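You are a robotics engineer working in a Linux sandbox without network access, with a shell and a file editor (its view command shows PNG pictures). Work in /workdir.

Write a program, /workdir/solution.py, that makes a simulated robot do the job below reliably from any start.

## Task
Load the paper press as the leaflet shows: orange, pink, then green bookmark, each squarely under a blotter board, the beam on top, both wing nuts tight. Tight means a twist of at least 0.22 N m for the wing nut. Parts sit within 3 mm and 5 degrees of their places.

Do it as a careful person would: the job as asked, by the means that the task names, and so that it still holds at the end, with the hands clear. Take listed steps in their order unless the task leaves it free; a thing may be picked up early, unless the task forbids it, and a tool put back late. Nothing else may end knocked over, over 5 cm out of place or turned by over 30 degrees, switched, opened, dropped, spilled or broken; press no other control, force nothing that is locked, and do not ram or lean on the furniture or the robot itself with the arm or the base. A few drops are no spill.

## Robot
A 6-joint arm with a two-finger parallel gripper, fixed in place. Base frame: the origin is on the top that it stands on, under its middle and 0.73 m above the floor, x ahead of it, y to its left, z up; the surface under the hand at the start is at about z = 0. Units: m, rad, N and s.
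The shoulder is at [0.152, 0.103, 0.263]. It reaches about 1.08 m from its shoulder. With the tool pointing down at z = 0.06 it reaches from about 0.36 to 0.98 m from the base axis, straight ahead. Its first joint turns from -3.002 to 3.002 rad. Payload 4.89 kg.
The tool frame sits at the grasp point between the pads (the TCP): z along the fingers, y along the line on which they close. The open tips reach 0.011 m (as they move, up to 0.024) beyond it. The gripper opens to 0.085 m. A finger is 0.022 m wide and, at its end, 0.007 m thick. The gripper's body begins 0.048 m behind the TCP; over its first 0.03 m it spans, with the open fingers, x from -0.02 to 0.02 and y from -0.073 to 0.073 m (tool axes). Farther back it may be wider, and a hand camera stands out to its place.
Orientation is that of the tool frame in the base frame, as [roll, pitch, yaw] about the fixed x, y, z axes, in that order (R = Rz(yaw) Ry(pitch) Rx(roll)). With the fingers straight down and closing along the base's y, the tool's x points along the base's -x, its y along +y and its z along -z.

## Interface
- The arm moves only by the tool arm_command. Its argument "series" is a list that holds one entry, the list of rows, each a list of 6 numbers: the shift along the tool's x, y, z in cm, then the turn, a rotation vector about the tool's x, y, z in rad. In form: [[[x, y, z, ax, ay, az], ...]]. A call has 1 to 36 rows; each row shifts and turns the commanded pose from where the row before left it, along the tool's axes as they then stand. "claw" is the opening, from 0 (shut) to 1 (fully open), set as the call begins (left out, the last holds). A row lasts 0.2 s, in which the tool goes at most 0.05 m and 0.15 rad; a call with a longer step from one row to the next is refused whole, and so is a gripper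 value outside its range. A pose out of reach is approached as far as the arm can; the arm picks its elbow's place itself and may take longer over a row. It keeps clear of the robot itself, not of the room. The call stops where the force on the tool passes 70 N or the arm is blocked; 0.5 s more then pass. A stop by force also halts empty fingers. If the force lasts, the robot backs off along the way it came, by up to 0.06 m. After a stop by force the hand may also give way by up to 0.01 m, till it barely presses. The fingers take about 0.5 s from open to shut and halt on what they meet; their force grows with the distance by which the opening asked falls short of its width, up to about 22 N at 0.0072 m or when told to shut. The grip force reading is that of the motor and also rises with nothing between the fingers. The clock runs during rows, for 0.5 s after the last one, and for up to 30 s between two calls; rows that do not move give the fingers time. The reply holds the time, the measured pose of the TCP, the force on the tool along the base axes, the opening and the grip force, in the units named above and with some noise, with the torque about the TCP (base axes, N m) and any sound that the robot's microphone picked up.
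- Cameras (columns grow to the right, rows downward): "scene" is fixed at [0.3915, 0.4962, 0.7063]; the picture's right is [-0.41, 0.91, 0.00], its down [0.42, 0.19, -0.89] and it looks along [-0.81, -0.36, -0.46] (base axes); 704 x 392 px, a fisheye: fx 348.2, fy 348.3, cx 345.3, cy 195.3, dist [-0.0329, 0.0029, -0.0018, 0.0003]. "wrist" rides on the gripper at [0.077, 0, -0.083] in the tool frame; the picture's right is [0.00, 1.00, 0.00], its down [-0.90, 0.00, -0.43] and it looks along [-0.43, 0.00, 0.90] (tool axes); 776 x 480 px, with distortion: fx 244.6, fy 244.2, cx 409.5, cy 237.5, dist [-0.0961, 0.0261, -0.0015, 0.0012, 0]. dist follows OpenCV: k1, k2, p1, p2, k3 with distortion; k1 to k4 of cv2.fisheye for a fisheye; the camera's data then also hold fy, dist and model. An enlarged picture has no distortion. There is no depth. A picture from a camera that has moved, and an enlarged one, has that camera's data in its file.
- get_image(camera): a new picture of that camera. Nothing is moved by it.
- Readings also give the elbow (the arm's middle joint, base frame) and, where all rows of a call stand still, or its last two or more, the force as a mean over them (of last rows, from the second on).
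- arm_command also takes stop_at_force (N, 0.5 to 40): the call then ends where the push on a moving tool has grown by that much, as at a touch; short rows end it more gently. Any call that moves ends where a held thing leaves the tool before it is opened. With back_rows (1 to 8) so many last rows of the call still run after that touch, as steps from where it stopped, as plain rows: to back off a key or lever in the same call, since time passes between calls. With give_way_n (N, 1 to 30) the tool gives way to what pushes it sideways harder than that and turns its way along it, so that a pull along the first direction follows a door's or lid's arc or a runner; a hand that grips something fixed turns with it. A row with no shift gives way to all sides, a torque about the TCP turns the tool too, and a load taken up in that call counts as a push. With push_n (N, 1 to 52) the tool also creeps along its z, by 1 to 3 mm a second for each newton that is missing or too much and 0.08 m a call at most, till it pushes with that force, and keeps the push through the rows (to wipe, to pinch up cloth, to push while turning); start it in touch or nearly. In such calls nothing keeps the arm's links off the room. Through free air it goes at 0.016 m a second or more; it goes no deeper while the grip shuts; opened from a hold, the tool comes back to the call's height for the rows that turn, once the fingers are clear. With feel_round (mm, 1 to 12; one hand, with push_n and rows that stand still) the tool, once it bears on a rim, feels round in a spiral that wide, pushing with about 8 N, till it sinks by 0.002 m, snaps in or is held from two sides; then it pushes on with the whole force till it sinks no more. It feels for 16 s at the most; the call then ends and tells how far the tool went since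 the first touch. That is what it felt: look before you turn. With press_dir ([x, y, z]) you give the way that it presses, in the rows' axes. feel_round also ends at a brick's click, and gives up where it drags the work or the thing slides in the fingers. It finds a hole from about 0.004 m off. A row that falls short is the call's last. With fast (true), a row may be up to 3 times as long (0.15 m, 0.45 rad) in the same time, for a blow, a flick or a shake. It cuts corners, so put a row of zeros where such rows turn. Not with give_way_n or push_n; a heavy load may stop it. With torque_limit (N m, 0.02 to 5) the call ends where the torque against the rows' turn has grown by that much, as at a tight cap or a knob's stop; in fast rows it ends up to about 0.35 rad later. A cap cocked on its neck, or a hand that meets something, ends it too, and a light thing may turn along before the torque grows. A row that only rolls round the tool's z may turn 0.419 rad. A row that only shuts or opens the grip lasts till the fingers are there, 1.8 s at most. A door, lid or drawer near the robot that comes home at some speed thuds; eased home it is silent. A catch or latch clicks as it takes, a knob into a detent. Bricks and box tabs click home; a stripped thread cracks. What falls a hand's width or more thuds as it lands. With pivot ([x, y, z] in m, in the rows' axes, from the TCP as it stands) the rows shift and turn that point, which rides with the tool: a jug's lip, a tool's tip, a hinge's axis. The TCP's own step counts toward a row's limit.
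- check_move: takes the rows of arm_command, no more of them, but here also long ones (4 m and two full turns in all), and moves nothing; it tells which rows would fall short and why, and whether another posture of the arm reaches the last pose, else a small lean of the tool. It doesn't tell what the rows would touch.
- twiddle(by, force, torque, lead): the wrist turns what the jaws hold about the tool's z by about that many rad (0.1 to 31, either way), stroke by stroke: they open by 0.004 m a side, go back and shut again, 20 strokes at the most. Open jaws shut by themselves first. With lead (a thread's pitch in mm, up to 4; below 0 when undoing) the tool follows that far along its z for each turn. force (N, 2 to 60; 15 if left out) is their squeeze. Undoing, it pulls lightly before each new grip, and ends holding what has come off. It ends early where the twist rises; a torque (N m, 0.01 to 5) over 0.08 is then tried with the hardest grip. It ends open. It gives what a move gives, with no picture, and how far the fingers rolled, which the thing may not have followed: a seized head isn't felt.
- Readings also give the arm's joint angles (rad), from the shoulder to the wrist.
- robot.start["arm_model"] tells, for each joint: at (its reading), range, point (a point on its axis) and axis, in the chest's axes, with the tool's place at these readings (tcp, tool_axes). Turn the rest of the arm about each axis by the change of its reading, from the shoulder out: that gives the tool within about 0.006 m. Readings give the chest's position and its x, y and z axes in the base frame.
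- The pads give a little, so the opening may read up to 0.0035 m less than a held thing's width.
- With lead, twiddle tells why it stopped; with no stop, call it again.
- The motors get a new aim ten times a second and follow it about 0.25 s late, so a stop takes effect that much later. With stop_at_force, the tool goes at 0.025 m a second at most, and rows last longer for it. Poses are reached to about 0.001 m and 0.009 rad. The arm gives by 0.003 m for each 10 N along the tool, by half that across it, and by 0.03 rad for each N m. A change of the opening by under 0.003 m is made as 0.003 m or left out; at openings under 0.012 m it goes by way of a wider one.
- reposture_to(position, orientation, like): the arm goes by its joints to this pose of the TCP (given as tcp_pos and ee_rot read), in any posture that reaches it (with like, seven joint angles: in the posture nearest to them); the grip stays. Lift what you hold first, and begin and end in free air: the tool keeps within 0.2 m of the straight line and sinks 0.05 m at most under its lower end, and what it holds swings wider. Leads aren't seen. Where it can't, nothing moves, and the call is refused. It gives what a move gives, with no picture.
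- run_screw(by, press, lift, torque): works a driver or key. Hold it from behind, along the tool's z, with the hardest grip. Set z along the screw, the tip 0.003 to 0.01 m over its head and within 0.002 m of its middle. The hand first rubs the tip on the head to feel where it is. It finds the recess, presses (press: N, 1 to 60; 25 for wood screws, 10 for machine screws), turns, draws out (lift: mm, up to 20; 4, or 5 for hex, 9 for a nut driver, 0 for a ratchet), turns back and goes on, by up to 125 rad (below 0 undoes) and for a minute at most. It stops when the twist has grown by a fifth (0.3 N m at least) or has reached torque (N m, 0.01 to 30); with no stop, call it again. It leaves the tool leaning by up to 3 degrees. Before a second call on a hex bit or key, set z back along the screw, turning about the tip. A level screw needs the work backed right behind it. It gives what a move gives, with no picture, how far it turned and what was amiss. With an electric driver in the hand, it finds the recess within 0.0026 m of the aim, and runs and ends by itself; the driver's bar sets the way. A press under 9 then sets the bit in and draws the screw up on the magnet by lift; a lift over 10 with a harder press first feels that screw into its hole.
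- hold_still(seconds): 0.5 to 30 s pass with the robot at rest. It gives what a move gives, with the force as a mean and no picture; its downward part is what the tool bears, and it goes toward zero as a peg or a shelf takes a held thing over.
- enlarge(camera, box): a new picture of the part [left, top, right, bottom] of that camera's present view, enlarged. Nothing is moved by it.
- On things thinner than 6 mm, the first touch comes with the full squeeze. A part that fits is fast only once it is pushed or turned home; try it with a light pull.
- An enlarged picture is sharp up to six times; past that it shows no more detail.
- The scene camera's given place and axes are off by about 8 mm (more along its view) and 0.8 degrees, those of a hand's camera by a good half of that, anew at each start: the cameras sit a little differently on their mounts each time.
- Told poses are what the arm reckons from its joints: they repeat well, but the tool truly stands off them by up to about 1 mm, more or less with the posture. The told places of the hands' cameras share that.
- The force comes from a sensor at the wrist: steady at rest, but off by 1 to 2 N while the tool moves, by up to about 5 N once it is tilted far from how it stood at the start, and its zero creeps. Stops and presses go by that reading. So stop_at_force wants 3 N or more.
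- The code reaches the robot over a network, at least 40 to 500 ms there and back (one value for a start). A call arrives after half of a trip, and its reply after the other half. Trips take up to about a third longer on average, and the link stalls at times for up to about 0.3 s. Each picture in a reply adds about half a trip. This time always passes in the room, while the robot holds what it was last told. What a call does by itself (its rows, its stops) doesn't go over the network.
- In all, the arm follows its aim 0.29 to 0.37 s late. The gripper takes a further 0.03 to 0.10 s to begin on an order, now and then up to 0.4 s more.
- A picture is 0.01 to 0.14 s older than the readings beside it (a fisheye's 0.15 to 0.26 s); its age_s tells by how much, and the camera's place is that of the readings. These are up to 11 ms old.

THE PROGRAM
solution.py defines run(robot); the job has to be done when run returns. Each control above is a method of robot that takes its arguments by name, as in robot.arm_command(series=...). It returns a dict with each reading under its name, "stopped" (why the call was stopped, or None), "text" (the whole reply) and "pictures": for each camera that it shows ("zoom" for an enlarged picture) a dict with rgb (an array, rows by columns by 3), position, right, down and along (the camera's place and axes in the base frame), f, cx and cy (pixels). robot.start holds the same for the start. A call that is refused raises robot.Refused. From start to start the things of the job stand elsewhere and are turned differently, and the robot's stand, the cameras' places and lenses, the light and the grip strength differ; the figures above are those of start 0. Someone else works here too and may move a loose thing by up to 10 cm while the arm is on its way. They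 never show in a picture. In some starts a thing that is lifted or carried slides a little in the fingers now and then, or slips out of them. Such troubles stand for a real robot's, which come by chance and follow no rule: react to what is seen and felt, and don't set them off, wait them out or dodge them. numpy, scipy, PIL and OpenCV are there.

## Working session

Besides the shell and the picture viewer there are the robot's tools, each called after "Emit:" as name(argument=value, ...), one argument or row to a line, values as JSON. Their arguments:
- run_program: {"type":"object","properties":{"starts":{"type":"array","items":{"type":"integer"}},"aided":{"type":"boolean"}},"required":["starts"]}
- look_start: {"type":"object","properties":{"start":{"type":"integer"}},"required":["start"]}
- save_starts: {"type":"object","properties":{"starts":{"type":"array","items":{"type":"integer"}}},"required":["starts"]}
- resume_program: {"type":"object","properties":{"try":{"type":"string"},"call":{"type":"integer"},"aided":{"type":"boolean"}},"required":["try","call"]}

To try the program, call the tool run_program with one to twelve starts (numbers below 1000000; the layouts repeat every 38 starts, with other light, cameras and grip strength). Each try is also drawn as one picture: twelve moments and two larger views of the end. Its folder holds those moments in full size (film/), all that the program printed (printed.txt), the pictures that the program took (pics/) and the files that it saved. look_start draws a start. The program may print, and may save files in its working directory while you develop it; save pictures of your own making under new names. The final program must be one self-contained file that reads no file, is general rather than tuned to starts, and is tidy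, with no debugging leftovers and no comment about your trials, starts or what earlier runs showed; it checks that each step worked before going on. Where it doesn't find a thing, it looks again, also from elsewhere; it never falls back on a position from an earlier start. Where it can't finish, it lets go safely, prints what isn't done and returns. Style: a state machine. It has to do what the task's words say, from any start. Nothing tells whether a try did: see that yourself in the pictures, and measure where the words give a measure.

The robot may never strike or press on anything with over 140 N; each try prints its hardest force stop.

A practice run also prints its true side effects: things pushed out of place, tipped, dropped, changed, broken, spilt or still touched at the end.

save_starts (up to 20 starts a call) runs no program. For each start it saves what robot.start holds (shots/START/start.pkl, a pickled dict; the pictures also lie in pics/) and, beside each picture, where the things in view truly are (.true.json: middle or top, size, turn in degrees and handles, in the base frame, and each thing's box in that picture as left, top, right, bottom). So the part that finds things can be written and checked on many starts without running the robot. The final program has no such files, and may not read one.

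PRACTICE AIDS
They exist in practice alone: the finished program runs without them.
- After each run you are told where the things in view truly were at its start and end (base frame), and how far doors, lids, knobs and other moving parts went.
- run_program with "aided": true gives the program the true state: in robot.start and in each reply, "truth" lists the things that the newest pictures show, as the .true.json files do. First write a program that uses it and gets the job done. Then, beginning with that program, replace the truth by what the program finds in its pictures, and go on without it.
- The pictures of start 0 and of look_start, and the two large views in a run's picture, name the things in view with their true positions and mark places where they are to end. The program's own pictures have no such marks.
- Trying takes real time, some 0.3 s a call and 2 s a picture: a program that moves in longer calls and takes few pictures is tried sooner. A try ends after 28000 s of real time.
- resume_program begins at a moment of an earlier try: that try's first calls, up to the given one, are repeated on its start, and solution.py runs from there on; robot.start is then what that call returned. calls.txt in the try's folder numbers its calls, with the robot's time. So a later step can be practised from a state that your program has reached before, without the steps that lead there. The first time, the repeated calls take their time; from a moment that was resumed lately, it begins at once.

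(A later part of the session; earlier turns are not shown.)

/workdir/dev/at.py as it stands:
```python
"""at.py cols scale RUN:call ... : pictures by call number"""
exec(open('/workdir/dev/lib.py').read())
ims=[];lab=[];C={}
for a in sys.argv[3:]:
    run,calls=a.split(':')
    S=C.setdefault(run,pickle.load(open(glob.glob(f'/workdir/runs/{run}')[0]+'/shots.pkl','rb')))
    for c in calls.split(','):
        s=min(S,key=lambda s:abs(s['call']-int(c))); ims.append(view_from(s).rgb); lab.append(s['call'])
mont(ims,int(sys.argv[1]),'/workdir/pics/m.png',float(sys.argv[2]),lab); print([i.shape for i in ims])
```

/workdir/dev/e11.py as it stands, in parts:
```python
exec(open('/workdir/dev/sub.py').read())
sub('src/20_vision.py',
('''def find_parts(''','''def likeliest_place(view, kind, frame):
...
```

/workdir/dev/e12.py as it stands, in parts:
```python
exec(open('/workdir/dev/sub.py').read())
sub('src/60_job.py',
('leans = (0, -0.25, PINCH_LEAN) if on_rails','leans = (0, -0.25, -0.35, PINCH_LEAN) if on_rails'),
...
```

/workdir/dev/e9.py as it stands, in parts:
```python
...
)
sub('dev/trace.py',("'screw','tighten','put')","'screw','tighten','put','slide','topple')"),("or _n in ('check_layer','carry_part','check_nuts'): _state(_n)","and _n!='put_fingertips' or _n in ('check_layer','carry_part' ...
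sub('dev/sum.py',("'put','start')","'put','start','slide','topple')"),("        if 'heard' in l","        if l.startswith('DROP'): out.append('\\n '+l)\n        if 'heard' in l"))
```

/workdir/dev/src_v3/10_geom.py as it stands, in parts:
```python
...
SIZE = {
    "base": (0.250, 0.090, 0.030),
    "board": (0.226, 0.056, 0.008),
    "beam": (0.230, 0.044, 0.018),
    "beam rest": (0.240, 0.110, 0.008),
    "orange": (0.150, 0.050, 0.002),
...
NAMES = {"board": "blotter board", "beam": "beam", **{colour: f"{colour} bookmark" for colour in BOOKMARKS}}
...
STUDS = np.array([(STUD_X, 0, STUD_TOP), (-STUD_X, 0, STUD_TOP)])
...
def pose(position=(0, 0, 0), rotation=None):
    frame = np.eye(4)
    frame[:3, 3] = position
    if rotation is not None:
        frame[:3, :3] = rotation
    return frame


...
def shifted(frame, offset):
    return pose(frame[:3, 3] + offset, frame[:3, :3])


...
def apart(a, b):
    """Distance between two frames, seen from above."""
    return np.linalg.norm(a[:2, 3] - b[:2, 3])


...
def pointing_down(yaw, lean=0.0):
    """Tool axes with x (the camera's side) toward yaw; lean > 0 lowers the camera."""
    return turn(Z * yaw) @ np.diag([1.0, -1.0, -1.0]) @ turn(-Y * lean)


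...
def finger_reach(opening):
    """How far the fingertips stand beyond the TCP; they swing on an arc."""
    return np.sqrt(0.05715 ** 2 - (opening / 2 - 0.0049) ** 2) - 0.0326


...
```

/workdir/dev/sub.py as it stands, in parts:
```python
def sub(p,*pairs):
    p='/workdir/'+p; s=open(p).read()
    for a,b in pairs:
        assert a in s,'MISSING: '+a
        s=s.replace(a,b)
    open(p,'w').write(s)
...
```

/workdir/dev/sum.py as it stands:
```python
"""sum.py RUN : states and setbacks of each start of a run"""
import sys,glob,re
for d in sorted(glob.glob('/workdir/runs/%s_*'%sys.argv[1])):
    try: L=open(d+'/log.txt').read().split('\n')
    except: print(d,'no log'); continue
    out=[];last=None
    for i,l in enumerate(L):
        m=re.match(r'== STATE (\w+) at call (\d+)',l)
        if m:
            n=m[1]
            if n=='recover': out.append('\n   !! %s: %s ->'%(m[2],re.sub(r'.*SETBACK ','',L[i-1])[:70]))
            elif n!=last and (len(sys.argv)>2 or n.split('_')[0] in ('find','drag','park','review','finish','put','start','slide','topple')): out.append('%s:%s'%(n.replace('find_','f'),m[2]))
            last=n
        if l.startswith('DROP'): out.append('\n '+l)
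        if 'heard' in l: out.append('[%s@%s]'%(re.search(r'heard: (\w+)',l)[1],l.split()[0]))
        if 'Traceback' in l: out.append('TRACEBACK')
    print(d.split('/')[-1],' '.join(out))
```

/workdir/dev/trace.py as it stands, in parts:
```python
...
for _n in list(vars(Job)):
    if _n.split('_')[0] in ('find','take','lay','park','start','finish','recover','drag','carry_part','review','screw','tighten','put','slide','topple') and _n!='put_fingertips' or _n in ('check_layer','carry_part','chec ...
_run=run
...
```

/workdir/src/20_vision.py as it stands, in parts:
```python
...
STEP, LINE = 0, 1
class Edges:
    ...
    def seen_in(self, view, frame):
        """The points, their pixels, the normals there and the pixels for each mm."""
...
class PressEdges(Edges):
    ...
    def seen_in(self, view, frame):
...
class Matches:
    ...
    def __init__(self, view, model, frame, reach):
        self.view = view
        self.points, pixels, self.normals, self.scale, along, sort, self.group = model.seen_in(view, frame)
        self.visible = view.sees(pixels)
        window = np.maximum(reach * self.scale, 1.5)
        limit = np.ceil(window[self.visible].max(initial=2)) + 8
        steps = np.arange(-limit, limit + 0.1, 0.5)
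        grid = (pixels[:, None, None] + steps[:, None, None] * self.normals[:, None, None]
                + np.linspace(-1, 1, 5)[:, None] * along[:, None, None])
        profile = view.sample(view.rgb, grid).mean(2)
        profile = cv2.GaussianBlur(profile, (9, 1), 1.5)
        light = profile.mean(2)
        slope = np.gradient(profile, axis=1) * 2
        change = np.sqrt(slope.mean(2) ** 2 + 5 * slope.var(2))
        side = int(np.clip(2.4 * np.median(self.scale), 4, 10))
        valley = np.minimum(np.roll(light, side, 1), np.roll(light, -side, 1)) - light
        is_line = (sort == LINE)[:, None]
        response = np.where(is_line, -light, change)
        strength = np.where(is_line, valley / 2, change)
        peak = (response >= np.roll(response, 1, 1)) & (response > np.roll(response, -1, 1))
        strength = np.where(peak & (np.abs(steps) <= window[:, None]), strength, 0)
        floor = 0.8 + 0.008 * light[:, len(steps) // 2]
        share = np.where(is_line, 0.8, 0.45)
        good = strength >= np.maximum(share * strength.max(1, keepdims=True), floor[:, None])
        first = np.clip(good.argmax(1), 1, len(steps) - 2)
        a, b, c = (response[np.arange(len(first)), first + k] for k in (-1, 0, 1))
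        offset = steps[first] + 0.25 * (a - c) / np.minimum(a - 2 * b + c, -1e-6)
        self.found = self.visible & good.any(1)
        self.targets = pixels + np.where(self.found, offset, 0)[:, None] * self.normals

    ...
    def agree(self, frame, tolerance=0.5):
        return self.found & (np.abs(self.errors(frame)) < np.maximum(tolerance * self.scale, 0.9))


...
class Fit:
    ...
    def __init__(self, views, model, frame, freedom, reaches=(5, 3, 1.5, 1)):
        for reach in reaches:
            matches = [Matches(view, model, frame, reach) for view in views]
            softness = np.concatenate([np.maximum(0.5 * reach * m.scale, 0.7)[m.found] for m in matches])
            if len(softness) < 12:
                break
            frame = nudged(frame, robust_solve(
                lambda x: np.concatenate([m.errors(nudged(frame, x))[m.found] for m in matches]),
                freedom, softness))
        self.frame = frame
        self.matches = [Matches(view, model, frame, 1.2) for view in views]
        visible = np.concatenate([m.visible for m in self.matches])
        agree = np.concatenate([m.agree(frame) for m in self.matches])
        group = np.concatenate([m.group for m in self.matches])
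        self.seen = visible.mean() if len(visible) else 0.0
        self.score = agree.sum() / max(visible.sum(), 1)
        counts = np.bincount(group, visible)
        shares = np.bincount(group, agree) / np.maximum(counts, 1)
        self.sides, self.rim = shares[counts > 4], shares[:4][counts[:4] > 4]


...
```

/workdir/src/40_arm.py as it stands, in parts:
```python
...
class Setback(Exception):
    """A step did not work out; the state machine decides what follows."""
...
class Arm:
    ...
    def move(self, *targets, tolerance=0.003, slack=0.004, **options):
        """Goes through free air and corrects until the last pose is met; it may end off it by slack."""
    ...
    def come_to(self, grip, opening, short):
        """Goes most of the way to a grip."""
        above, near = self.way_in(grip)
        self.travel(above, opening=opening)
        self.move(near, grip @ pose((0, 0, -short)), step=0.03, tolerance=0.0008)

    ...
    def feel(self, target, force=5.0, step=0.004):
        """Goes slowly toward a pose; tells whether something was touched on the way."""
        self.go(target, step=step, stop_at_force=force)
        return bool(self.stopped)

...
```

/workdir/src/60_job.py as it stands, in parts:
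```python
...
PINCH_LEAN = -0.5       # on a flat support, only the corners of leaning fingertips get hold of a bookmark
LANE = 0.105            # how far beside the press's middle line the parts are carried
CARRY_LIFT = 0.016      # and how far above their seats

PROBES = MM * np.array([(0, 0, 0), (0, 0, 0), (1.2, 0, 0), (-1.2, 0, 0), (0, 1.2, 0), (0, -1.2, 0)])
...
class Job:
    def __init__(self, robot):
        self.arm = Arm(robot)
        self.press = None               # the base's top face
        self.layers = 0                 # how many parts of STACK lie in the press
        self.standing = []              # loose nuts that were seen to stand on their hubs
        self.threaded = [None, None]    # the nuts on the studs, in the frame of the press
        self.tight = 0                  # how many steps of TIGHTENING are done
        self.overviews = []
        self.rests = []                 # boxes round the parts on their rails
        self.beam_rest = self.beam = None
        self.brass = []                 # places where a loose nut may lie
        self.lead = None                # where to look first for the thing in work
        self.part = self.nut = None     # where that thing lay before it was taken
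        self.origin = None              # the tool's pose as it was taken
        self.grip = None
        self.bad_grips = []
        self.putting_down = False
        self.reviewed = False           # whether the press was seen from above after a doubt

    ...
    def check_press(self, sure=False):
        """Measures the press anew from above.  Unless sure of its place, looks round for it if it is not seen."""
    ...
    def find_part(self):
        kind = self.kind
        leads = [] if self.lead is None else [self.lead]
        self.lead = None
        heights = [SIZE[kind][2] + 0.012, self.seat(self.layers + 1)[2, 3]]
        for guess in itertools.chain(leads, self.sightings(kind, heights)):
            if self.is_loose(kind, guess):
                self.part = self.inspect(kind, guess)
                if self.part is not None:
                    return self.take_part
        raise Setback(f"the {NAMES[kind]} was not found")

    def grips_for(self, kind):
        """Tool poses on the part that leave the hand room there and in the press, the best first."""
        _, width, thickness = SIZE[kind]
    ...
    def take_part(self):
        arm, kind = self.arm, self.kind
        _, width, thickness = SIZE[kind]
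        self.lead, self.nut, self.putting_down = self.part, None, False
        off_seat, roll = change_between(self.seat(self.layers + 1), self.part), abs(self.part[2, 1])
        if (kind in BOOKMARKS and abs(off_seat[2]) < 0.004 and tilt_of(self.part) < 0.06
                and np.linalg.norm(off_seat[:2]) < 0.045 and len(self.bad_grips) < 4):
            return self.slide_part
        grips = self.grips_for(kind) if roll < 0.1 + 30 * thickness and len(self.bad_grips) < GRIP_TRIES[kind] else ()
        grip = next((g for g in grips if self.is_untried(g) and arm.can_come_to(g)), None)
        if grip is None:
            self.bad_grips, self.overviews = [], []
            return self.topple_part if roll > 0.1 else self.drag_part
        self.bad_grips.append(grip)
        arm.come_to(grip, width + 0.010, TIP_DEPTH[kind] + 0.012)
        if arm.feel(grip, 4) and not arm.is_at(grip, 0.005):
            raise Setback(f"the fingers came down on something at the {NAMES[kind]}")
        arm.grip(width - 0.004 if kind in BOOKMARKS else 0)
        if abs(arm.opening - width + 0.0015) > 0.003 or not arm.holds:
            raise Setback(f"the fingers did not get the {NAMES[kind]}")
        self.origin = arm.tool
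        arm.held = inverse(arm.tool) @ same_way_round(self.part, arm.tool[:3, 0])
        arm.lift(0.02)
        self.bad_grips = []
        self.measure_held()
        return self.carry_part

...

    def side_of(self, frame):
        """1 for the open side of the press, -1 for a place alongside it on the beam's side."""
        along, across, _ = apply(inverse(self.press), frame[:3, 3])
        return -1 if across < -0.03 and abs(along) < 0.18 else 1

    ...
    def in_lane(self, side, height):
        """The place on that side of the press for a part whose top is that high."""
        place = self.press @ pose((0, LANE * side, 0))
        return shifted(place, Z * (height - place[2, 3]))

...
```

```bash
cd /workdir && cat > dev/e13.py <<'E'
exec(open('/workdir/dev/sub.py').read())
sub('src/20_vision.py',
('''        self.points, pixels, self.normals, self.scale, along, sort, self.group = model.seen_in(view, frame)
''','''        self.points, pixels, self.normals, self.scale, along, self.sort, self.group = model.seen_in(view, frame)
'''),
('is_line = (sort == LINE)[:, None]','is_line = (self.sort == LINE)[:, None]'),
('''        self.score = agree.sum() / max(visible.sum(), 1)
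''','''        plain = np.concatenate([m.sort == STEP for m in self.matches])      # a board's back has no print
        self.score = max(agree.sum() / max(visible.sum(), 1), 0.8 * agree[plain].sum() / max(visible[plain].sum(), 1))
'''))
E
python dev/e13.py; python dev/sum.py 036 | awk '/^036_start(15|8) /{p=1;print;next} /^036/{p=0} p' | cut -c1-330 | grep -A8 "DROP 6"; python dev/at.py 4 .5 036_start15:400,404,408,425,440 036_start8:470,474,478
```

```text
 DROP 6 beam -42 
   !! 400: the held part slipped out of the fingers -> fpart:402 topple_part:411 fpart:418 topple_part:428 fpart:436 topple_part:445 fpart:452 topple_part:461 fpart:468 topple_part:478 fpart:485 topple_part:494 fpart:501 topple_part:510 fpart:517 topple_part:532 fpart:539
036_start8 fpress:0 fpart:26 
 DROP 0 orange 13 
   !! 43: the held part slipped out of the fingers -> fpart:47 
   !! 65: the press is not as it was left -> put_back:65 review_stack:70 fpart:72 
   !! 85: the held part slipped out of the fingers -> fpart:87 
 DROP 1 board 21 
   !! 108: the held part slipped out of the fingers -> fpart:110 drag_part:119 fpart:125 fpart:151 
--
 DROP 6 beam -31 
   !! 472: the held part slipped out of the fingers -> fpart:474 
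   !! 494: the beam was not found -> fpart:496 
   !! 531: the beam was not found -> fpart:533 
   !! 543: the beam was not found -> fpart:545 
   !! 570: the fingers came down on something at the beam -> fpart:572 
   !! 588: the fingers came down on something at the beam -> fpart:590 
   !! 625: the beam was not found ->
[(481, 776, 3), (481, 776, 3), (480, 776, 3), (480, 776, 3), (481, 776, 3), (481, 776, 3), (481, 776, 3), (481, 776, 3)]
```

View /workdir/pics/m.png

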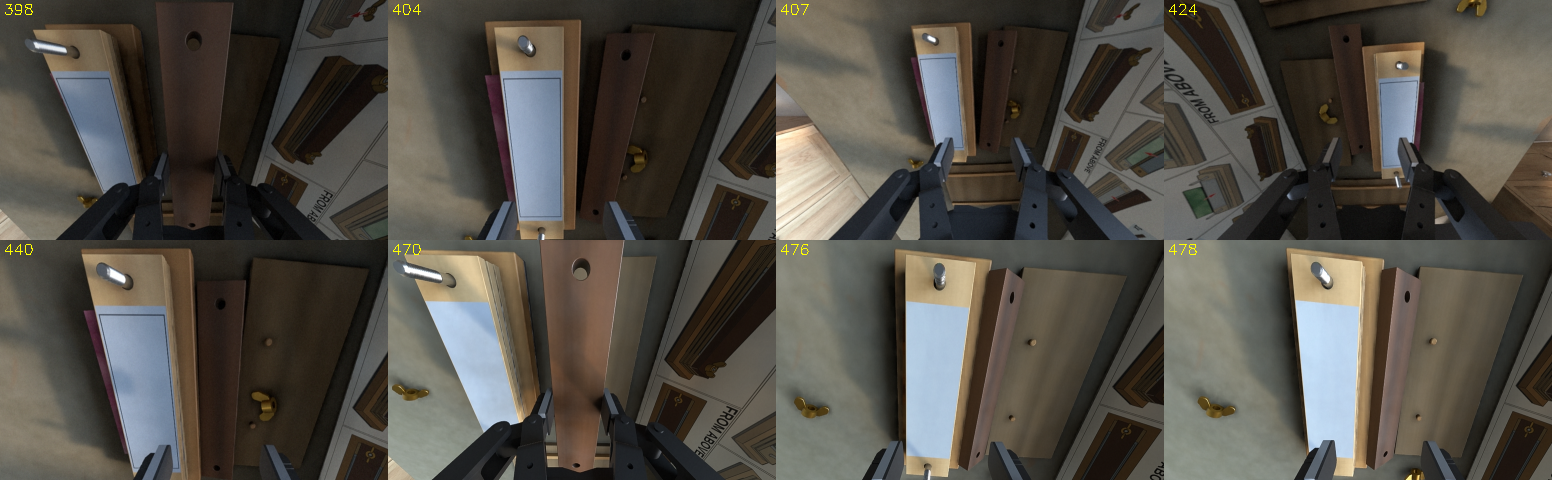

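```bash
cd /workdir && cat > dev/e14.py <<'E'
exec(open('/workdir/dev/sub.py').read())
sub('src/60_job.py',
('''LANE = 0.105            # how far beside the press's middle line the parts are carried
CARRY_LIFT = 0.016      # and how far above their seats
''','''LANE = {1: 0.105, -1: -0.142}       # where parts wait beside the press: on its open side, on the beam's side
CARRY_LIFT = 0.016                  # how far above their seats they are carried
'''),
('pose((0, LANE * side, 0))','pose((0, LANE[side], 0))'),
('''        self.reviewed = False           # whether''','''        self.press_drawn = False        # whether the press was drawn aside to make room
        self.reviewed = False           # whether'''),
('''                    return self.take_part
        raise Setback(f"the {NAMES[kind]} was not found")
''','''                    return self.take_part
        if leads and kind == "beam" and not self.press_drawn:
            return self.draw_press
        raise Setback(f"the {NAMES[kind]} was not found")
'''),
('''            return self.topple_part if roll > 0.1 else self.drag_part
''','''            if self.side_of(self.part) < 0 and apart(self.part, self.press) < 0.12 and not self.press_drawn:
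                return self.draw_press
            return self.topple_part if roll > 0.1 else self.drag_part
'''),
('''    def side_of(self, frame):''','''    def draw_press(self):
        """Frees a part that has fallen between the press and the beam rest: draws the press aside
        by its studs, then sweeps over the gap to lay down what stands on edge there."""
        arm, aside = self.arm, 0.028 * self.press[:3, 1]
        self.press_drawn, self.overviews = True, []
        for stud in STUDS:
            grip = self.press @ pose(stud + (finger_reach(0) - 0.018) * Z, pointing_down(0))
            arm.come_to(grip, 0.05, 0.024)
            if not arm.feel(grip, 4):
                arm.grip(0)
                arm.feel(shifted(grip, aside), 15)
                arm.grip(0.05)
            arm.move(shifted(arm.tool, 0.03 * Z))
        self.press = shifted(self.press, 0.85 * aside)
        self.check_press()
        sweep = self.press @ pose((0, -0.05, finger_reach(0) + 0.004), pointing_down(0))
        arm.come_to(sweep, 0, 0.035)
        if not arm.feel(sweep, 3.5):
            arm.feel(shifted(sweep, -2 * aside), 6)
        arm.move(shifted(arm.tool, 0.04 * Z))
        self.lead = self.in_lane(-1, SIZE[self.kind][2])
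        return self.find_part

    def side_of(self, frame):'''))
sub('dev/trace.py',("'slide','topple')","'slide','topple','draw')"))
sub('dev/sum.py',("'slide','topple')","'slide','topple','draw')"))
E
python dev/e14.py; python build.py dev/trace.py
```

```text
1937 lines
```

Emit:
run_program(
  starts=[1,3,5,7,11,12,17,18,21,24,27,42],
  aided=true,
)

```text
start 1: the program ran to its end; ended at 765 s after 567 calls; force stops 0; side effects: none; picture: runs/038_start1/film.png
truly, at the start (base frame, m): press base middle [0.241, -0.544, 0.046], turned -92.0 degrees; orange bookmark middle [0.317, -0.272, 0.017], turned -94.0 degrees; blotter board middle [0.227, -0.818, 0.02], turned -87.0 degrees; pink bookmark middle [0.399, -0.278, 0.017], turned -94.0 degrees; blotter board middle [0.309, -0.814, 0.02], turned -87.0 degrees; green bookmark middle [0.235, -0.266, 0.017], turned -94.0 degrees; blotter board middle [0.391, -0.811, 0.02], turned -87.0 degrees; press beam middle [0.415, -0.53, 0.017], turned -90.0 degrees; wing nut middle [0.144, -0.603, 0.009], turned -23.0 degrees; wing nut middle [0.117, -0.386, 0.009], turned -23.0 degrees; bookmark rest middle [0.317, -0.272, 0.008], turned -94.0 degrees; press leaflet middle [0.556, -0.534, 0.133], turned -89.0 degrees; orange t-shirt middle [0.301, 0.053, 0.036], its own corners (two of the hem, then the upper outer ends) [[0.305, -0.026, 0.005], [0.297, 0.046, 0.005], [0.399, 0.102, 0.005], [0.224, -0.002, 0.005]], the middle of its top edge [0.324, 0.137, 0.009], 21% lying open; shirt basket middle [0.31, 0.05, 0.043], turned 0.0 degrees; beam rest middle [0.385, -0.53, 0.008], turned -90.0 degrees
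truly, at the end (base frame, m): press base middle [0.241, -0.544, 0.046], turned -92.0 degrees; orange bookmark middle [0.317, -0.272, 0.017], turned -94.0 degrees; blotter board middle [0.227, -0.818, 0.02], turned -87.0 degrees; pink bookmark middle [0.399, -0.278, 0.017], turned -94.0 degrees; blotter board middle [0.309, -0.814, 0.02], turned -87.0 degrees; green bookmark middle [0.235, -0.266, 0.017], turned -94.0 degrees; blotter board middle [0.391, -0.811, 0.02], turned -87.0 degrees; press beam middle [0.415, -0.53, 0.017], turned -90.0 degrees; wing nut middle [0.05, -0.519, 0.009], turned 179.0 degrees; wing nut middle [0.05, -0.604, 0.011], turned -179.0 degrees; beam rest middle [0.385, -0.53, 0.008], turned -90.0 degrees; bookmark rest middle [0.317, -0.272, 0.008], turned -94.0 degrees; blotter rest middle [0.309, -0.814, 0.008], turned -87.0 degrees
Setback: there is no room to set a wing nut down
Setback: there is no room to set a wing nut down
Setback: there is no room to set a wing nut down
Setback: there is no room to set a wing nut down
Setback: there is no room to set a wing nut down
Setback: there is no room to set a wing nut down
Setback: there is no room to set a wing nut down
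Setback: there is no room to set a wing nut down
Setback: there is no room to set a wing nut down
Setback: there is no room to set a wing nut down
Setback: there is no room to set a wing nut down
Setback: there is no room to set a wing nut down
Setback: there is no room to set a wing nut down
Setback: there is no room to set a wing nut down
Setback: there is no room to set a wing nut down
Setback: there is no room to set a wing nut down
Setback: there is no room to set a wing nut down
Setback: there is no room to set a wing nut down
Setback: there is no room to set a wing nut down
Not done: lay the orange bookmark, lay the blotter board, lay the pink bookmark, lay the blotter board, lay the green bookmark, lay the blotter board, lay the beam, put a wing nut on its stud, put a wing nut on its stud, tighten the wing nuts

start 3: the program ran to its end; ended at 684 s after 497 calls; force stops 1, the hardest at 70 N; side effects: none; picture: runs/038_start3/film.png
truly, at the start (base frame, m): press base middle [0.246, -0.53, 0.046], turned -87.0 degrees; orange bookmark middle [0.296, -0.27, 0.017], turned -77.0 degrees; blotter board middle [0.227, -0.846, 0.02], turned -79.0 degrees; pink bookmark middle [0.376, -0.251, 0.017], turned -77.0 degrees; blotter board middle [0.308, -0.831, 0.02], turned -79.0 degrees; green bookmark middle [0.216, -0.289, 0.017], turned -77.0 degrees; blotter board middle [0.388, -0.816, 0.02], turned -79.0 degrees; press beam middle [0.415, -0.53, 0.017], turned -90.0 degrees; wing nut middle [0.351, -0.439, 0.017], turned 69.0 degrees; wing nut middle [0.131, -0.556, 0.009], turned 4.0 degrees; blotter rest middle [0.308, -0.831, 0.008], turned -79.0 degrees; beam rest middle [0.385, -0.53, 0.008], turned -90.0 degrees
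truly, at the end (base frame, m): press base middle [0.246, -0.53, 0.046], turned -87.0 degrees; orange bookmark middle [0.296, -0.27, 0.017], turned -77.0 degrees; blotter board middle [0.227, -0.846, 0.02], turned -79.0 degrees; pink bookmark middle [0.376, -0.251, 0.017], turned -77.0 degrees; blotter board middle [0.308, -0.831, 0.02], turned -79.0 degrees; green bookmark middle [0.216, -0.289, 0.017], turned -77.0 degrees; blotter board middle [0.388, -0.816, 0.02], turned -79.0 degrees; press beam middle [0.415, -0.53, 0.017], turned -90.0 degrees; wing nut middle [0.051, -0.603, 0.011], turned -180.0 degrees; wing nut middle [0.048, -0.518, 0.009], turned -177.0 degrees; beam rest middle [0.385, -0.53, 0.008], turned -90.0 degrees; bookmark rest middle [0.296, -0.27, 0.008], turned -77.0 degrees; blotter rest middle [0.308, -0.831, 0.008], turned -79.0 degrees
Setback: there is no room to set a wing nut down
Setback: there is no room to set a wing nut down
Setback: there is no room to set a wing nut down
Setback: there is no room to set a wing nut down
Setback: there is no room to set a wing nut down
Setback: there is no room to set a wing nut down
Setback: there is no room to set a wing nut down
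Setback: there is no room to set a wing nut down
Setback: there is no room to set a wing nut down
Setback: there is no room to set a wing nut down
Setback: there is no room to set a wing nut down
Setback: there is no room to set a wing nut down
Setback: there is no room to set a wing nut down
Setback: there is no room to set a wing nut down
Setback: there is no room to set a wing nut down
Setback: there is no room to set a wing nut down
Setback: there is no room to set a wing nut down
Setback: there is no room to set a wing nut down
Setback: there is no room to set a wing nut down
Setback: there is no room to set a wing nut down
Setback: there is no room to set a wing nut down
Setback: there is no room to set a wing nut down
Setback: there is no room to set a wing nut down
Setback: there is no room to set a wing nut down
Setback: there is no room to set a wing nut down
Setback: there is no room to set a wing nut down
Setback: there is no room to set a wing nut down
Setback: there is no room to set a wing nut down
Not done: lay the orange bookmark, lay the blotter board, lay the pink bookmark, lay the blotter board, lay the green bookmark, lay the blotter board, lay the beam, put a wing nut on its stud, put a wing nut on its stud, tighten the wing nuts

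start 5: the program ran to its end; ended at 1102 s after 504 calls; force stops 0; side effects: none; picture: runs/038_start5/film.png
truly, at the start (base frame, m): press base middle [0.245, -0.53, 0.046], turned -90.0 degrees; orange bookmark middle [0.292, -0.273, 0.017], turned -87.0 degrees; blotter board middle [0.224, -0.803, 0.02], turned -82.0 degrees; pink bookmark middle [0.374, -0.27, 0.017], turned -87.0 degrees; blotter board middle [0.305, -0.792, 0.02], turned -82.0 degrees; green bookmark middle [0.21, -0.277, 0.017], turned -87.0 degrees; blotter board middle [0.386, -0.781, 0.02], turned -82.0 degrees; press beam middle [0.415, -0.53, 0.017], turned -90.0 degrees; wing nut middle [0.316, -0.472, 0.009], turned -80.0 degrees; wing nut middle [0.159, -0.495, 0.009], turned 18.0 degrees
truly, at the end (base frame, m): press base middle [0.244, -0.529, 0.046], turned -90.0 degrees; blotter board middle [0.245, -0.529, 0.045], turned -90.0 degrees; blotter board middle [0.244, -0.529, 0.035], turned -89.0 degrees; blotter board middle [0.245, -0.529, 0.055], turned -90.0 degrees; press beam middle [0.245, -0.529, 0.068], turned -90.0 degrees; wing nut middle [0.244, -0.432, 0.088], turned 109.0 degrees; wing nut middle [0.245, -0.626, 0.088], turned 114.0 degrees; beam rest middle [0.385, -0.53, 0.008], turned -90.0 degrees; bookmark rest middle [0.292, -0.273, 0.008], turned -87.0 degrees; blotter rest middle [0.305, -0.792, 0.008], turned -82.0 degrees; press leaflet middle [0.568, -0.54, 0.133], turned -88.0 degrees
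The press is loaded and both wing nuts are tight.

start 7: the program ran to its end; ended at 994 s after 509 calls; force stops 0; side effects: none; picture: runs/038_start7/film.png
truly, at the start (base frame, m): press base middle [0.245, -0.53, 0.046], turned -90.0 degrees; orange bookmark middle [0.319, -0.274, 0.017], turned -90.0 degrees; blotter board middle [0.237, -0.819, 0.02], turned -94.0 degrees; pink bookmark middle [0.401, -0.274, 0.017], turned -90.0 degrees; blotter board middle [0.319, -0.824, 0.02], turned -94.0 degrees; green bookmark middle [0.237, -0.274, 0.017], turned -90.0 degrees; blotter board middle [0.401, -0.83, 0.02], turned -94.0 degrees; press beam middle [0.415, -0.53, 0.017], turned -90.0 degrees; wing nut middle [0.118, -0.581, 0.009], turned 132.0 degrees; wing nut middle [0.038, -0.641, 0.009], turned 144.0 degrees; bookmark rest middle [0.319, -0.274, 0.008], turned -90.0 degrees; press leaflet middle [0.562, -0.53, 0.133], turned -89.0 degrees; orange t-shirt middle [0.301, 0.053, 0.036], its own corners (two of the hem, then the upper outer ends) [[0.305, -0.026, 0.005], [0.297, 0.046, 0.005], [0.399, 0.102, 0.005], [0.224, -0.002, 0.005]], the middle of its top edge [0.324, 0.137, 0.009], 21% lying open; shirt basket middle [0.31, 0.05, 0.043], turned 0.0 degrees; beam rest middle [0.385, -0.53, 0.008], turned -90.0 degrees
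truly, at the end (base frame, m): press base middle [0.245, -0.529, 0.046], turned -90.0 degrees; blotter board middle [0.246, -0.53, 0.045], turned -90.0 degrees; blotter board middle [0.246, -0.53, 0.035], turned -90.0 degrees; blotter board middle [0.245, -0.529, 0.055], turned -90.0 degrees; press beam middle [0.246, -0.529, 0.068], turned -90.0 degrees; wing nut middle [0.245, -0.432, 0.088], turned 143.0 degrees; wing nut middle [0.245, -0.626, 0.088], turned 106.0 degrees; beam rest middle [0.385, -0.53, 0.008], turned -90.0 degrees; bookmark rest middle [0.319, -0.274, 0.008], turned -90.0 degrees; press leaflet middle [0.562, -0.53, 0.133], turned -89.0 degrees; blotter rest middle [0.319, -0.824, 0.008], turned -94.0 degrees
The press is loaded and both wing nuts are tight.

start 11: the program ran to its end; ended at 850 s after 562 calls; force stops 0; side effects: none; picture: runs/038_start11/film.png
truly, at the start (base frame, m): press base middle [0.256, -0.44, 0.046], turned -89.0 degrees; orange bookmark middle [0.294, -0.173, 0.017], turned -95.0 degrees; blotter board middle [0.219, -0.728, 0.02], turned -86.0 degrees; pink bookmark middle [0.376, -0.181, 0.017], turned -95.0 degrees; blotter board middle [0.301, -0.722, 0.02], turned -86.0 degrees; green bookmark middle [0.212, -0.166, 0.017], turned -95.0 degrees; blotter board middle [0.383, -0.716, 0.02], turned -86.0 degrees; press beam middle [0.419, -0.428, 0.017], turned -87.0 degrees; wing nut middle [0.135, -0.447, 0.009], turned 53.0 degrees; wing nut middle [0.07, -0.492, 0.009], turned -33.0 degrees; beam rest middle [0.389, -0.429, 0.008], turned -87.0 degrees; bookmark rest middle [0.294, -0.173, 0.008], turned -95.0 degrees
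truly, at the end (base frame, m): press base middle [0.256, -0.44, 0.046], turned -89.0 degrees; orange bookmark middle [0.294, -0.173, 0.017], turned -95.0 degrees; blotter board middle [0.219, -0.728, 0.02], turned -86.0 degrees; pink bookmark middle [0.376, -0.181, 0.017], turned -95.0 degrees; blotter board middle [0.301, -0.722, 0.02], turned -86.0 degrees; green bookmark middle [0.212, -0.166, 0.017], turned -95.0 degrees; blotter board middle [0.383, -0.716, 0.02], turned -86.0 degrees; press beam middle [0.419, -0.428, 0.017], turned -87.0 degrees; wing nut middle [0.05, -0.603, 0.011], turned 180.0 degrees; wing nut middle [0.05, -0.52, 0.009], turned -179.0 degrees; blotter rest middle [0.301, -0.722, 0.008], turned -86.0 degrees; beam rest middle [0.389, -0.429, 0.008], turned -87.0 degrees; bookmark rest middle [0.294, -0.173, 0.008], turned -95.0 degrees
Setback: there is no room to set a wing nut down
Setback: there is no room to set a wing nut down
Setback: there is no room to set a wing nut down
Setback: there is no room to set a wing nut down
Setback: there is no room to set a wing nut down
Setback: there is no room to set a wing nut down
Setback: there is no room to set a wing nut down
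Setback: there is no room to set a wing nut down
Setback: there is no room to set a wing nut down
Setback: there is no room to set a wing nut down
Setback: there is no room to set a wing nut down
Setback: there is no room to set a wing nut down
Setback: there is no room to set a wing nut down
Setback: there is no room to set a wing nut down
Setback: there is no room to set a wing nut down
Setback: there is no room to set a wing nut down
Setback: there is no room to set a wing nut down
Setback: there is no room to set a wing nut down
Setback: there is no room to set a wing nut down
Setback: there is no room to set a wing nut down
Setback: there is no room to set a wing nut down
Not done: lay the orange bookmark, lay the blotter board, lay the pink bookmark, lay the blotter board, lay the green bookmark, lay the blotter board, lay the beam, put a wing nut on its stud, put a wing nut on its stud, tighten the wing nuts

start 12: the program ran to its end; ended at 907 s after 512 calls; force stops 0; side effects: none; picture: runs/038_start12/film.png
truly, at the start (base frame, m): press base middle [0.245, -0.43, 0.046], turned -90.0 degrees; orange bookmark middle [0.29, -0.186, 0.017], turned -86.0 degrees; blotter board middle [0.245, -0.715, 0.02], turned -89.0 degrees; pink bookmark middle [0.372, -0.181, 0.017], turned -86.0 degrees; blotter board middle [0.327, -0.714, 0.02], turned -89.0 degrees; green bookmark middle [0.208, -0.191, 0.017], turned -86.0 degrees; blotter board middle [0.409, -0.713, 0.02], turned -89.0 degrees; press beam middle [0.415, -0.43, 0.017], turned -90.0 degrees; wing nut middle [0.113, -0.503, 0.009], turned 173.0 degrees; wing nut middle [0.337, -0.57, 0.011], turned -174.0 degrees; press leaflet middle [0.565, -0.413, 0.133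], turned -90.0 degrees; bookmark rest middle [0.29, -0.186, 0.008], turned -86.0 degrees; beam rest middle [0.385, -0.43, 0.008], turned -90.0 degrees
truly, at the end (base frame, m): press base middle [0.244, -0.429, 0.046], turned -90.0 degrees; blotter board middle [0.244, -0.429, 0.045], turned -90.0 degrees; blotter board middle [0.244, -0.429, 0.035], turned -90.0 degrees; blotter board middle [0.245, -0.429, 0.055], turned -90.0 degrees; press beam middle [0.245, -0.429, 0.068], turned -90.0 degrees; wing nut middle [0.244, -0.526, 0.088], turned 47.0 degrees; wing nut middle [0.244, -0.332, 0.088], turned 138.0 degrees; beam rest middle [0.385, -0.43, 0.008], turned -90.0 degrees; bookmark rest middle [0.29, -0.186, 0.008], turned -86.0 degrees; blotter rest middle [0.327, -0.714, 0.008], turned -89.0 degrees; press leaflet middle [0.565, -0.413, 0.133], turned -90.0 degrees
The press is loaded and both wing nuts are tight.

start 17: the program ran to its end; ended at 906 s after 530 calls; force stops 0; side effects: none; picture: runs/038_start17/film.png
truly, at the start (base frame, m): press base middle [0.24, -0.555, 0.046], turned -90.0 degrees; orange bookmark middle [0.316, -0.288, 0.017], turned -86.0 degrees; blotter board middle [0.221, -0.819, 0.02], turned -93.0 degrees; pink bookmark middle [0.398, -0.282, 0.017], turned -86.0 degrees; blotter board middle [0.303, -0.824, 0.02], turned -93.0 degrees; green bookmark middle [0.234, -0.293, 0.017], turned -86.0 degrees; blotter board middle [0.385, -0.829, 0.02], turned -93.0 degrees; press beam middle [0.415, -0.53, 0.017], turned -90.0 degrees; wing nut middle [0.136, -0.619, 0.009], turned -132.0 degrees; wing nut middle [0.033, -0.631, 0.009], turned 10.0 degrees; blotter rest middle [0.303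, -0.824, 0.008], turned -93.0 degrees
truly, at the end (base frame, m): press base middle [0.24, -0.554, 0.046], turned -90.0 degrees; blotter board middle [0.241, -0.554, 0.056], turned -90.0 degrees; blotter board middle [0.241, -0.553, 0.046], turned -90.0 degrees; blotter board middle [0.241, -0.554, 0.036], turned -90.0 degrees; press beam middle [0.24, -0.553, 0.069], turned -90.0 degrees; wing nut middle [0.24, -0.457, 0.089], turned -65.0 degrees; wing nut middle [0.24, -0.651, 0.089], turned 109.0 degrees; beam rest middle [0.385, -0.53, 0.008], turned -90.0 degrees; blotter rest middle [0.303, -0.824, 0.008], turned -93.0 degrees; bookmark rest middle [0.316, -0.288, 0.008], turned -86.0 degrees; press leaflet middle [0.557, -0.54, 0.133], turned -91.0 degrees
Setback: the held part slipped out of the fingers
Setback: the held part slipped out of the fingers
Setback: the held part slipped out of the fingers
Setback: the held part slipped out of the fingers
The press is loaded and both wing nuts are tight.

start 18: the program ran to its end; ended at 1665 s after 1313 calls; force stops 0; side effects: none; picture: runs/038_start18/film.png
truly, at the start (base frame, m): press base middle [0.245, -0.53, 0.046], turned -90.0 degrees; orange bookmark middle [0.315, -0.285, 0.017], turned -90.0 degrees; blotter board middle [0.229, -0.819, 0.02], turned -88.0 degrees; pink bookmark middle [0.397, -0.285, 0.017], turned -90.0 degrees; blotter board middle [0.311, -0.817, 0.02], turned -88.0 degrees; green bookmark middle [0.233, -0.285, 0.017], turned -90.0 degrees; blotter board middle [0.393, -0.814, 0.02], turned -88.0 degrees; press beam middle [0.417, -0.52, 0.017], turned -88.0 degrees; wing nut middle [0.319, -0.608, 0.009], turned -130.0 degrees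; wing nut middle [0.145, -0.359, 0.009], turned -20.0 degrees; beam rest middle [0.387, -0.521, 0.008], turned -88.0 degrees; blotter rest middle [0.311, -0.817, 0.008], turned -88.0 degrees
truly, at the end (base frame, m): press base middle [0.245, -0.53, 0.046], turned -90.0 degrees; orange bookmark middle [0.315, -0.285, 0.017], turned -90.0 degrees; blotter board middle [0.229, -0.819, 0.02], turned -88.0 degrees; pink bookmark middle [0.397, -0.285, 0.017], turned -90.0 degrees; blotter board middle [0.311, -0.817, 0.02], turned -88.0 degrees; green bookmark middle [0.233, -0.285, 0.017], turned -90.0 degrees; blotter board middle [0.393, -0.814, 0.02], turned -88.0 degrees; press beam middle [0.417, -0.52, 0.017], turned -88.0 degrees; wing nut middle [0.051, -0.545, 0.011], turned 45.0 degrees; wing nut middle [0.049, -0.523, 0.011], turned 179.0 degrees; beam rest middle [0.387, -0.521, 0.008], turned -88.0 degrees; bookmark rest middle [0.315, -0.285, 0.008], turned -90.0 degrees; blotter rest middle [0.311, -0.817, 0.008], turned -88.0 degrees
Setback: the held part slipped out of the fingers
Setback: a wing nut was not found
Setback: a wing nut was not found
Setback: a wing nut was not found
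Setback: a wing nut was not found
Setback: a wing nut was not found
Setback: a wing nut was not found
Setback: a wing nut was not found
Setback: a wing nut was not found
Setback: a wing nut was not found
Setback: a wing nut was not found
Setback: a wing nut was not found
Setback: a wing nut was not found
Setback: a wing nut was not found
Setback: a wing nut was not found
Setback: a wing nut was not found
Setback: a wing nut was not found
Setback: a wing nut was not found
Setback: a wing nut was not found
Setback: a wing nut was not found
Setback: a wing nut was not found
Setback: a wing nut was not found
Setback: a wing nut was not found
Setback: a wing nut was not found
Setback: a wing nut was not found
Setback: a wing nut was not found
Setback: a wing nut was not found
Setback: a wing nut was not found
Setback: a wing nut was not found
Setback: a wing nut was not found
Setback: a wing nut was not found
Setback: a wing nut was not found
Setback: a wing nut was not found
Setback: a wing nut was not found
Setback: a wing nut was not found
Not done: lay the orange bookmark, lay the blotter board, lay the pink bookmark, lay the blotter board, lay the green bookmark, lay the blotter board, lay the beam, put a wing nut on its stud, put a wing nut on its stud, tighten the wing nuts

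start 21: the program ran to its end; ended at 1252 s after 706 calls; force stops 0; side effects: none; picture: runs/038_start21/film.png
truly, at the start (base frame, m): press base middle [0.245, -0.53, 0.046], turned -90.0 degrees; orange bookmark middle [0.32, -0.281, 0.017], turned -99.0 degrees; blotter board middle [0.204, -0.816, 0.02], turned -83.0 degrees; pink bookmark middle [0.401, -0.293, 0.017], turned -99.0 degrees; blotter board middle [0.286, -0.806, 0.02], turned -83.0 degrees; green bookmark middle [0.239, -0.268, 0.017], turned -99.0 degrees; blotter board middle [0.367, -0.796, 0.02], turned -83.0 degrees; press beam middle [0.417, -0.532, 0.017], turned -95.0 degrees; wing nut middle [0.326, -0.473, 0.009], turned 153.0 degrees; wing nut middle [0.093, -0.585, 0.009], turned -79.0 degrees; beam rest middle [0.387, -0.529, 0.008], turned -95.0 degrees; press leaflet middle [0.567, -0.517, 0.133], turned -90.0 degrees; bookmark rest middle [0.32, -0.281, 0.008], turned -99.0 degrees
truly, at the end (base frame, m): press base middle [0.245, -0.529, 0.046], turned -90.0 degrees; blotter board middle [0.245, -0.528, 0.035], turned -90.0 degrees; blotter board middle [0.246, -0.529, 0.045], turned -90.0 degrees; blotter board middle [0.245, -0.528, 0.055], turned -90.0 degrees; press beam middle [0.246, -0.529, 0.068], turned -90.0 degrees; wing nut middle [0.245, -0.626, 0.088], turned 91.0 degrees; wing nut middle [0.245, -0.432, 0.088], turned 131.0 degrees; beam rest middle [0.387, -0.537, 0.008], turned -95.0 degrees; bookmark rest middle [0.32, -0.281, 0.008], turned -99.0 degrees; blotter rest middle [0.286, -0.806, 0.008], turned -83.0 degrees; press leaflet middle [0.567, -0.517, 0.133], turned -90.0 degrees
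Setback: the held part slipped out of the fingers
Setback: the held part slipped out of the fingers
Setback: the held part slipped out of the fingers
Setback: the held part slipped out of the fingers
The press is loaded and both wing nuts are tight.

start 24: the program ran to its end; ended at 1154 s after 573 calls; force stops 0; side effects: none; picture: runs/038_start24/film.png
truly, at the start (base frame, m): press base middle [0.254, -0.546, 0.046], turned -87.0 degrees; orange bookmark middle [0.299, -0.278, 0.017], turned -86.0 degrees; blotter board middle [0.233, -0.805, 0.02], turned -90.0 degrees; pink bookmark middle [0.381, -0.272, 0.017], turned -86.0 degrees; blotter board middle [0.315, -0.805, 0.02], turned -90.0 degrees; green bookmark middle [0.217, -0.284, 0.017], turned -86.0 degrees; blotter board middle [0.397, -0.806, 0.02], turned -90.0 degrees; press beam middle [0.415, -0.53, 0.017], turned -90.0 degrees; wing nut middle [0.356, -0.648, 0.017], turned -97.0 degrees; wing nut middle [0.149, -0.434, 0.009], turned 1.0 degrees
truly, at the end (base frame, m): press base middle [0.254, -0.546, 0.046], turned -87.0 degrees; blotter board middle [0.254, -0.546, 0.045], turned -87.0 degrees; blotter board middle [0.255, -0.545, 0.035], turned -87.0 degrees; blotter board middle [0.255, -0.546, 0.055], turned -87.0 degrees; press beam middle [0.255, -0.546, 0.068], turned -87.0 degrees; wing nut middle [0.259, -0.643, 0.088], turned 113.0 degrees; wing nut middle [0.25, -0.449, 0.088], turned -32.0 degrees; beam rest middle [0.385, -0.53, 0.008], turned -90.0 degrees; blotter rest middle [0.315, -0.805, 0.008], turned -90.0 degrees; bookmark rest middle [0.299, -0.278, 0.008], turned -86.0 degrees; press leaflet middle [0.566, -0.556, 0.133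], turned -90.0 degrees
Setback: there is no room to take a wing nut
Setback: the held part slipped out of the fingers
Setback: the held part slipped out of the fingers
The press is loaded and both wing nuts are tight.

start 27: the program ran to its end; ended at 1030 s after 533 calls; force stops 0; side effects: none; picture: runs/038_start27/film.png
truly, at the start (base frame, m): press base middle [0.249, -0.551, 0.046], turned -97.0 degrees; orange bookmark middle [0.317, -0.288, 0.017], turned -89.0 degrees; blotter board middle [0.21, -0.835, 0.02], turned -82.0 degrees; pink bookmark middle [0.399, -0.287, 0.017], turned -89.0 degrees; blotter board middle [0.291, -0.824, 0.02], turned -82.0 degrees; green bookmark middle [0.235, -0.289, 0.017], turned -89.0 degrees; blotter board middle [0.373, -0.813, 0.02], turned -82.0 degrees; press beam middle [0.415, -0.53, 0.017], turned -90.0 degrees; wing nut middle [0.349, -0.409, 0.017], turned -153.0 degrees; wing nut middle [0.355, -0.623, 0.017], turned -21.0 degrees; press leaflet middle [0.566, -0.537, 0.133], turned -93.0 degrees; beam rest middle [0.385, -0.53, 0.008], turned -90.0 degrees; bookmark rest middle [0.317, -0.288, 0.008], turned -89.0 degrees
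truly, at the end (base frame, m): press base middle [0.249, -0.551, 0.046], turned -97.0 degrees; blotter board middle [0.249, -0.551, 0.056], turned -97.0 degrees; blotter board middle [0.25, -0.551, 0.046], turned -97.0 degrees; blotter board middle [0.249, -0.551, 0.036], turned -97.0 degrees; press beam middle [0.25, -0.55, 0.069], turned -97.0 degrees; wing nut middle [0.237, -0.647, 0.089], turned -76.0 degrees; wing nut middle [0.261, -0.454, 0.089], turned -132.0 degrees; beam rest middle [0.385, -0.53, 0.008], turned -90.0 degrees; bookmark rest middle [0.317, -0.288, 0.008], turned -89.0 degrees; blotter rest middle [0.291, -0.824, 0.008], turned -82.0 degrees; press leaflet middle [0.566, -0.537, 0.133], turned -93.0 degrees
Setback: the held part slipped out of the fingers
The press is loaded and both wing nuts are tight.

start 42: the program ran to its end; ended at 132 s after 102 calls; force stops 0; side effects: none; picture: runs/038_start42/film.png
truly, at the start (base frame, m): press base middle [0.241, -0.599, 0.046], turned -90.0 degrees; orange bookmark middle [0.302, -0.33, 0.017], turned -103.0 degrees; blotter board middle [0.214, -0.861, 0.02], turned -95.0 degrees; pink bookmark middle [0.381, -0.349, 0.017], turned -103.0 degrees; blotter board middle [0.296, -0.869, 0.02], turned -95.0 degrees; green bookmark middle [0.222, -0.311, 0.017], turned -103.0 degrees; blotter board middle [0.377, -0.877, 0.02], turned -95.0 degrees; press beam middle [0.415, -0.58, 0.017], turned -90.0 degrees; wing nut middle [0.314, -0.588, 0.009], turned 103.0 degrees; wing nut middle [0.152, -0.652, 0.009], turned -65.0 degrees
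truly, at the end (base frame, m): press base middle [0.241, -0.599, 0.046], turned -90.0 degrees; orange bookmark middle [0.302, -0.33, 0.017], turned -103.0 degrees; blotter board middle [0.214, -0.861, 0.02], turned -95.0 degrees; pink bookmark middle [0.381, -0.349, 0.017], turned -103.0 degrees; blotter board middle [0.296, -0.869, 0.02], turned -95.0 degrees; green bookmark middle [0.222, -0.311, 0.017], turned -103.0 degrees; blotter board middle [0.377, -0.877, 0.02], turned -95.0 degrees; press beam middle [0.415, -0.58, 0.017], turned -90.0 degrees; wing nut middle [0.314, -0.588, 0.009], turned 103.0 degrees; wing nut middle [0.152, -0.652, 0.009], turned -65.0 degrees
Setback: a pose was not reached
Setback: a pose was not reached
Setback: a pose was not reached
Setback: a pose was not reached
Setback: a pose was not reached
Setback: a pose was not reached
Setback: a pose was not reached
Setback: a pose was not reached
Setback: a pose was not reached
Setback: a pose was not reached
Setback: a pose was not reached
Setback: a pose was not reached
Setback: a pose was not reached
Setback: a pose was not reached
Setback: a pose was not reached
Setback: a pose was not reached
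Setback: a pose was not reached
Setback: a pose was not reached
Setback: a pose was not reached
Setback: a pose was not reached
Setback: a pose was not reached
Setback: a pose was not reached
Setback: a pose was not reached
Setback: a pose was not reached
Setback: a pose was not reached
Setback: a pose was not reached
Setback: a pose was not reached
Setback: a pose was not reached
Setback: a pose was not reached
Setback: a pose was not reached
Setback: a pose was not reached
Setback: a pose was not reached
Setback: a pose was not reached
Setback: a pose was not reached
Not done: lay the orange bookmark, lay the blotter board, lay the pink bookmark, lay the blotter board, lay the green bookmark, lay the blotter board, lay the beam, put a wing nut on its stud, put a wing nut on its stud, tighten the wing nuts
```

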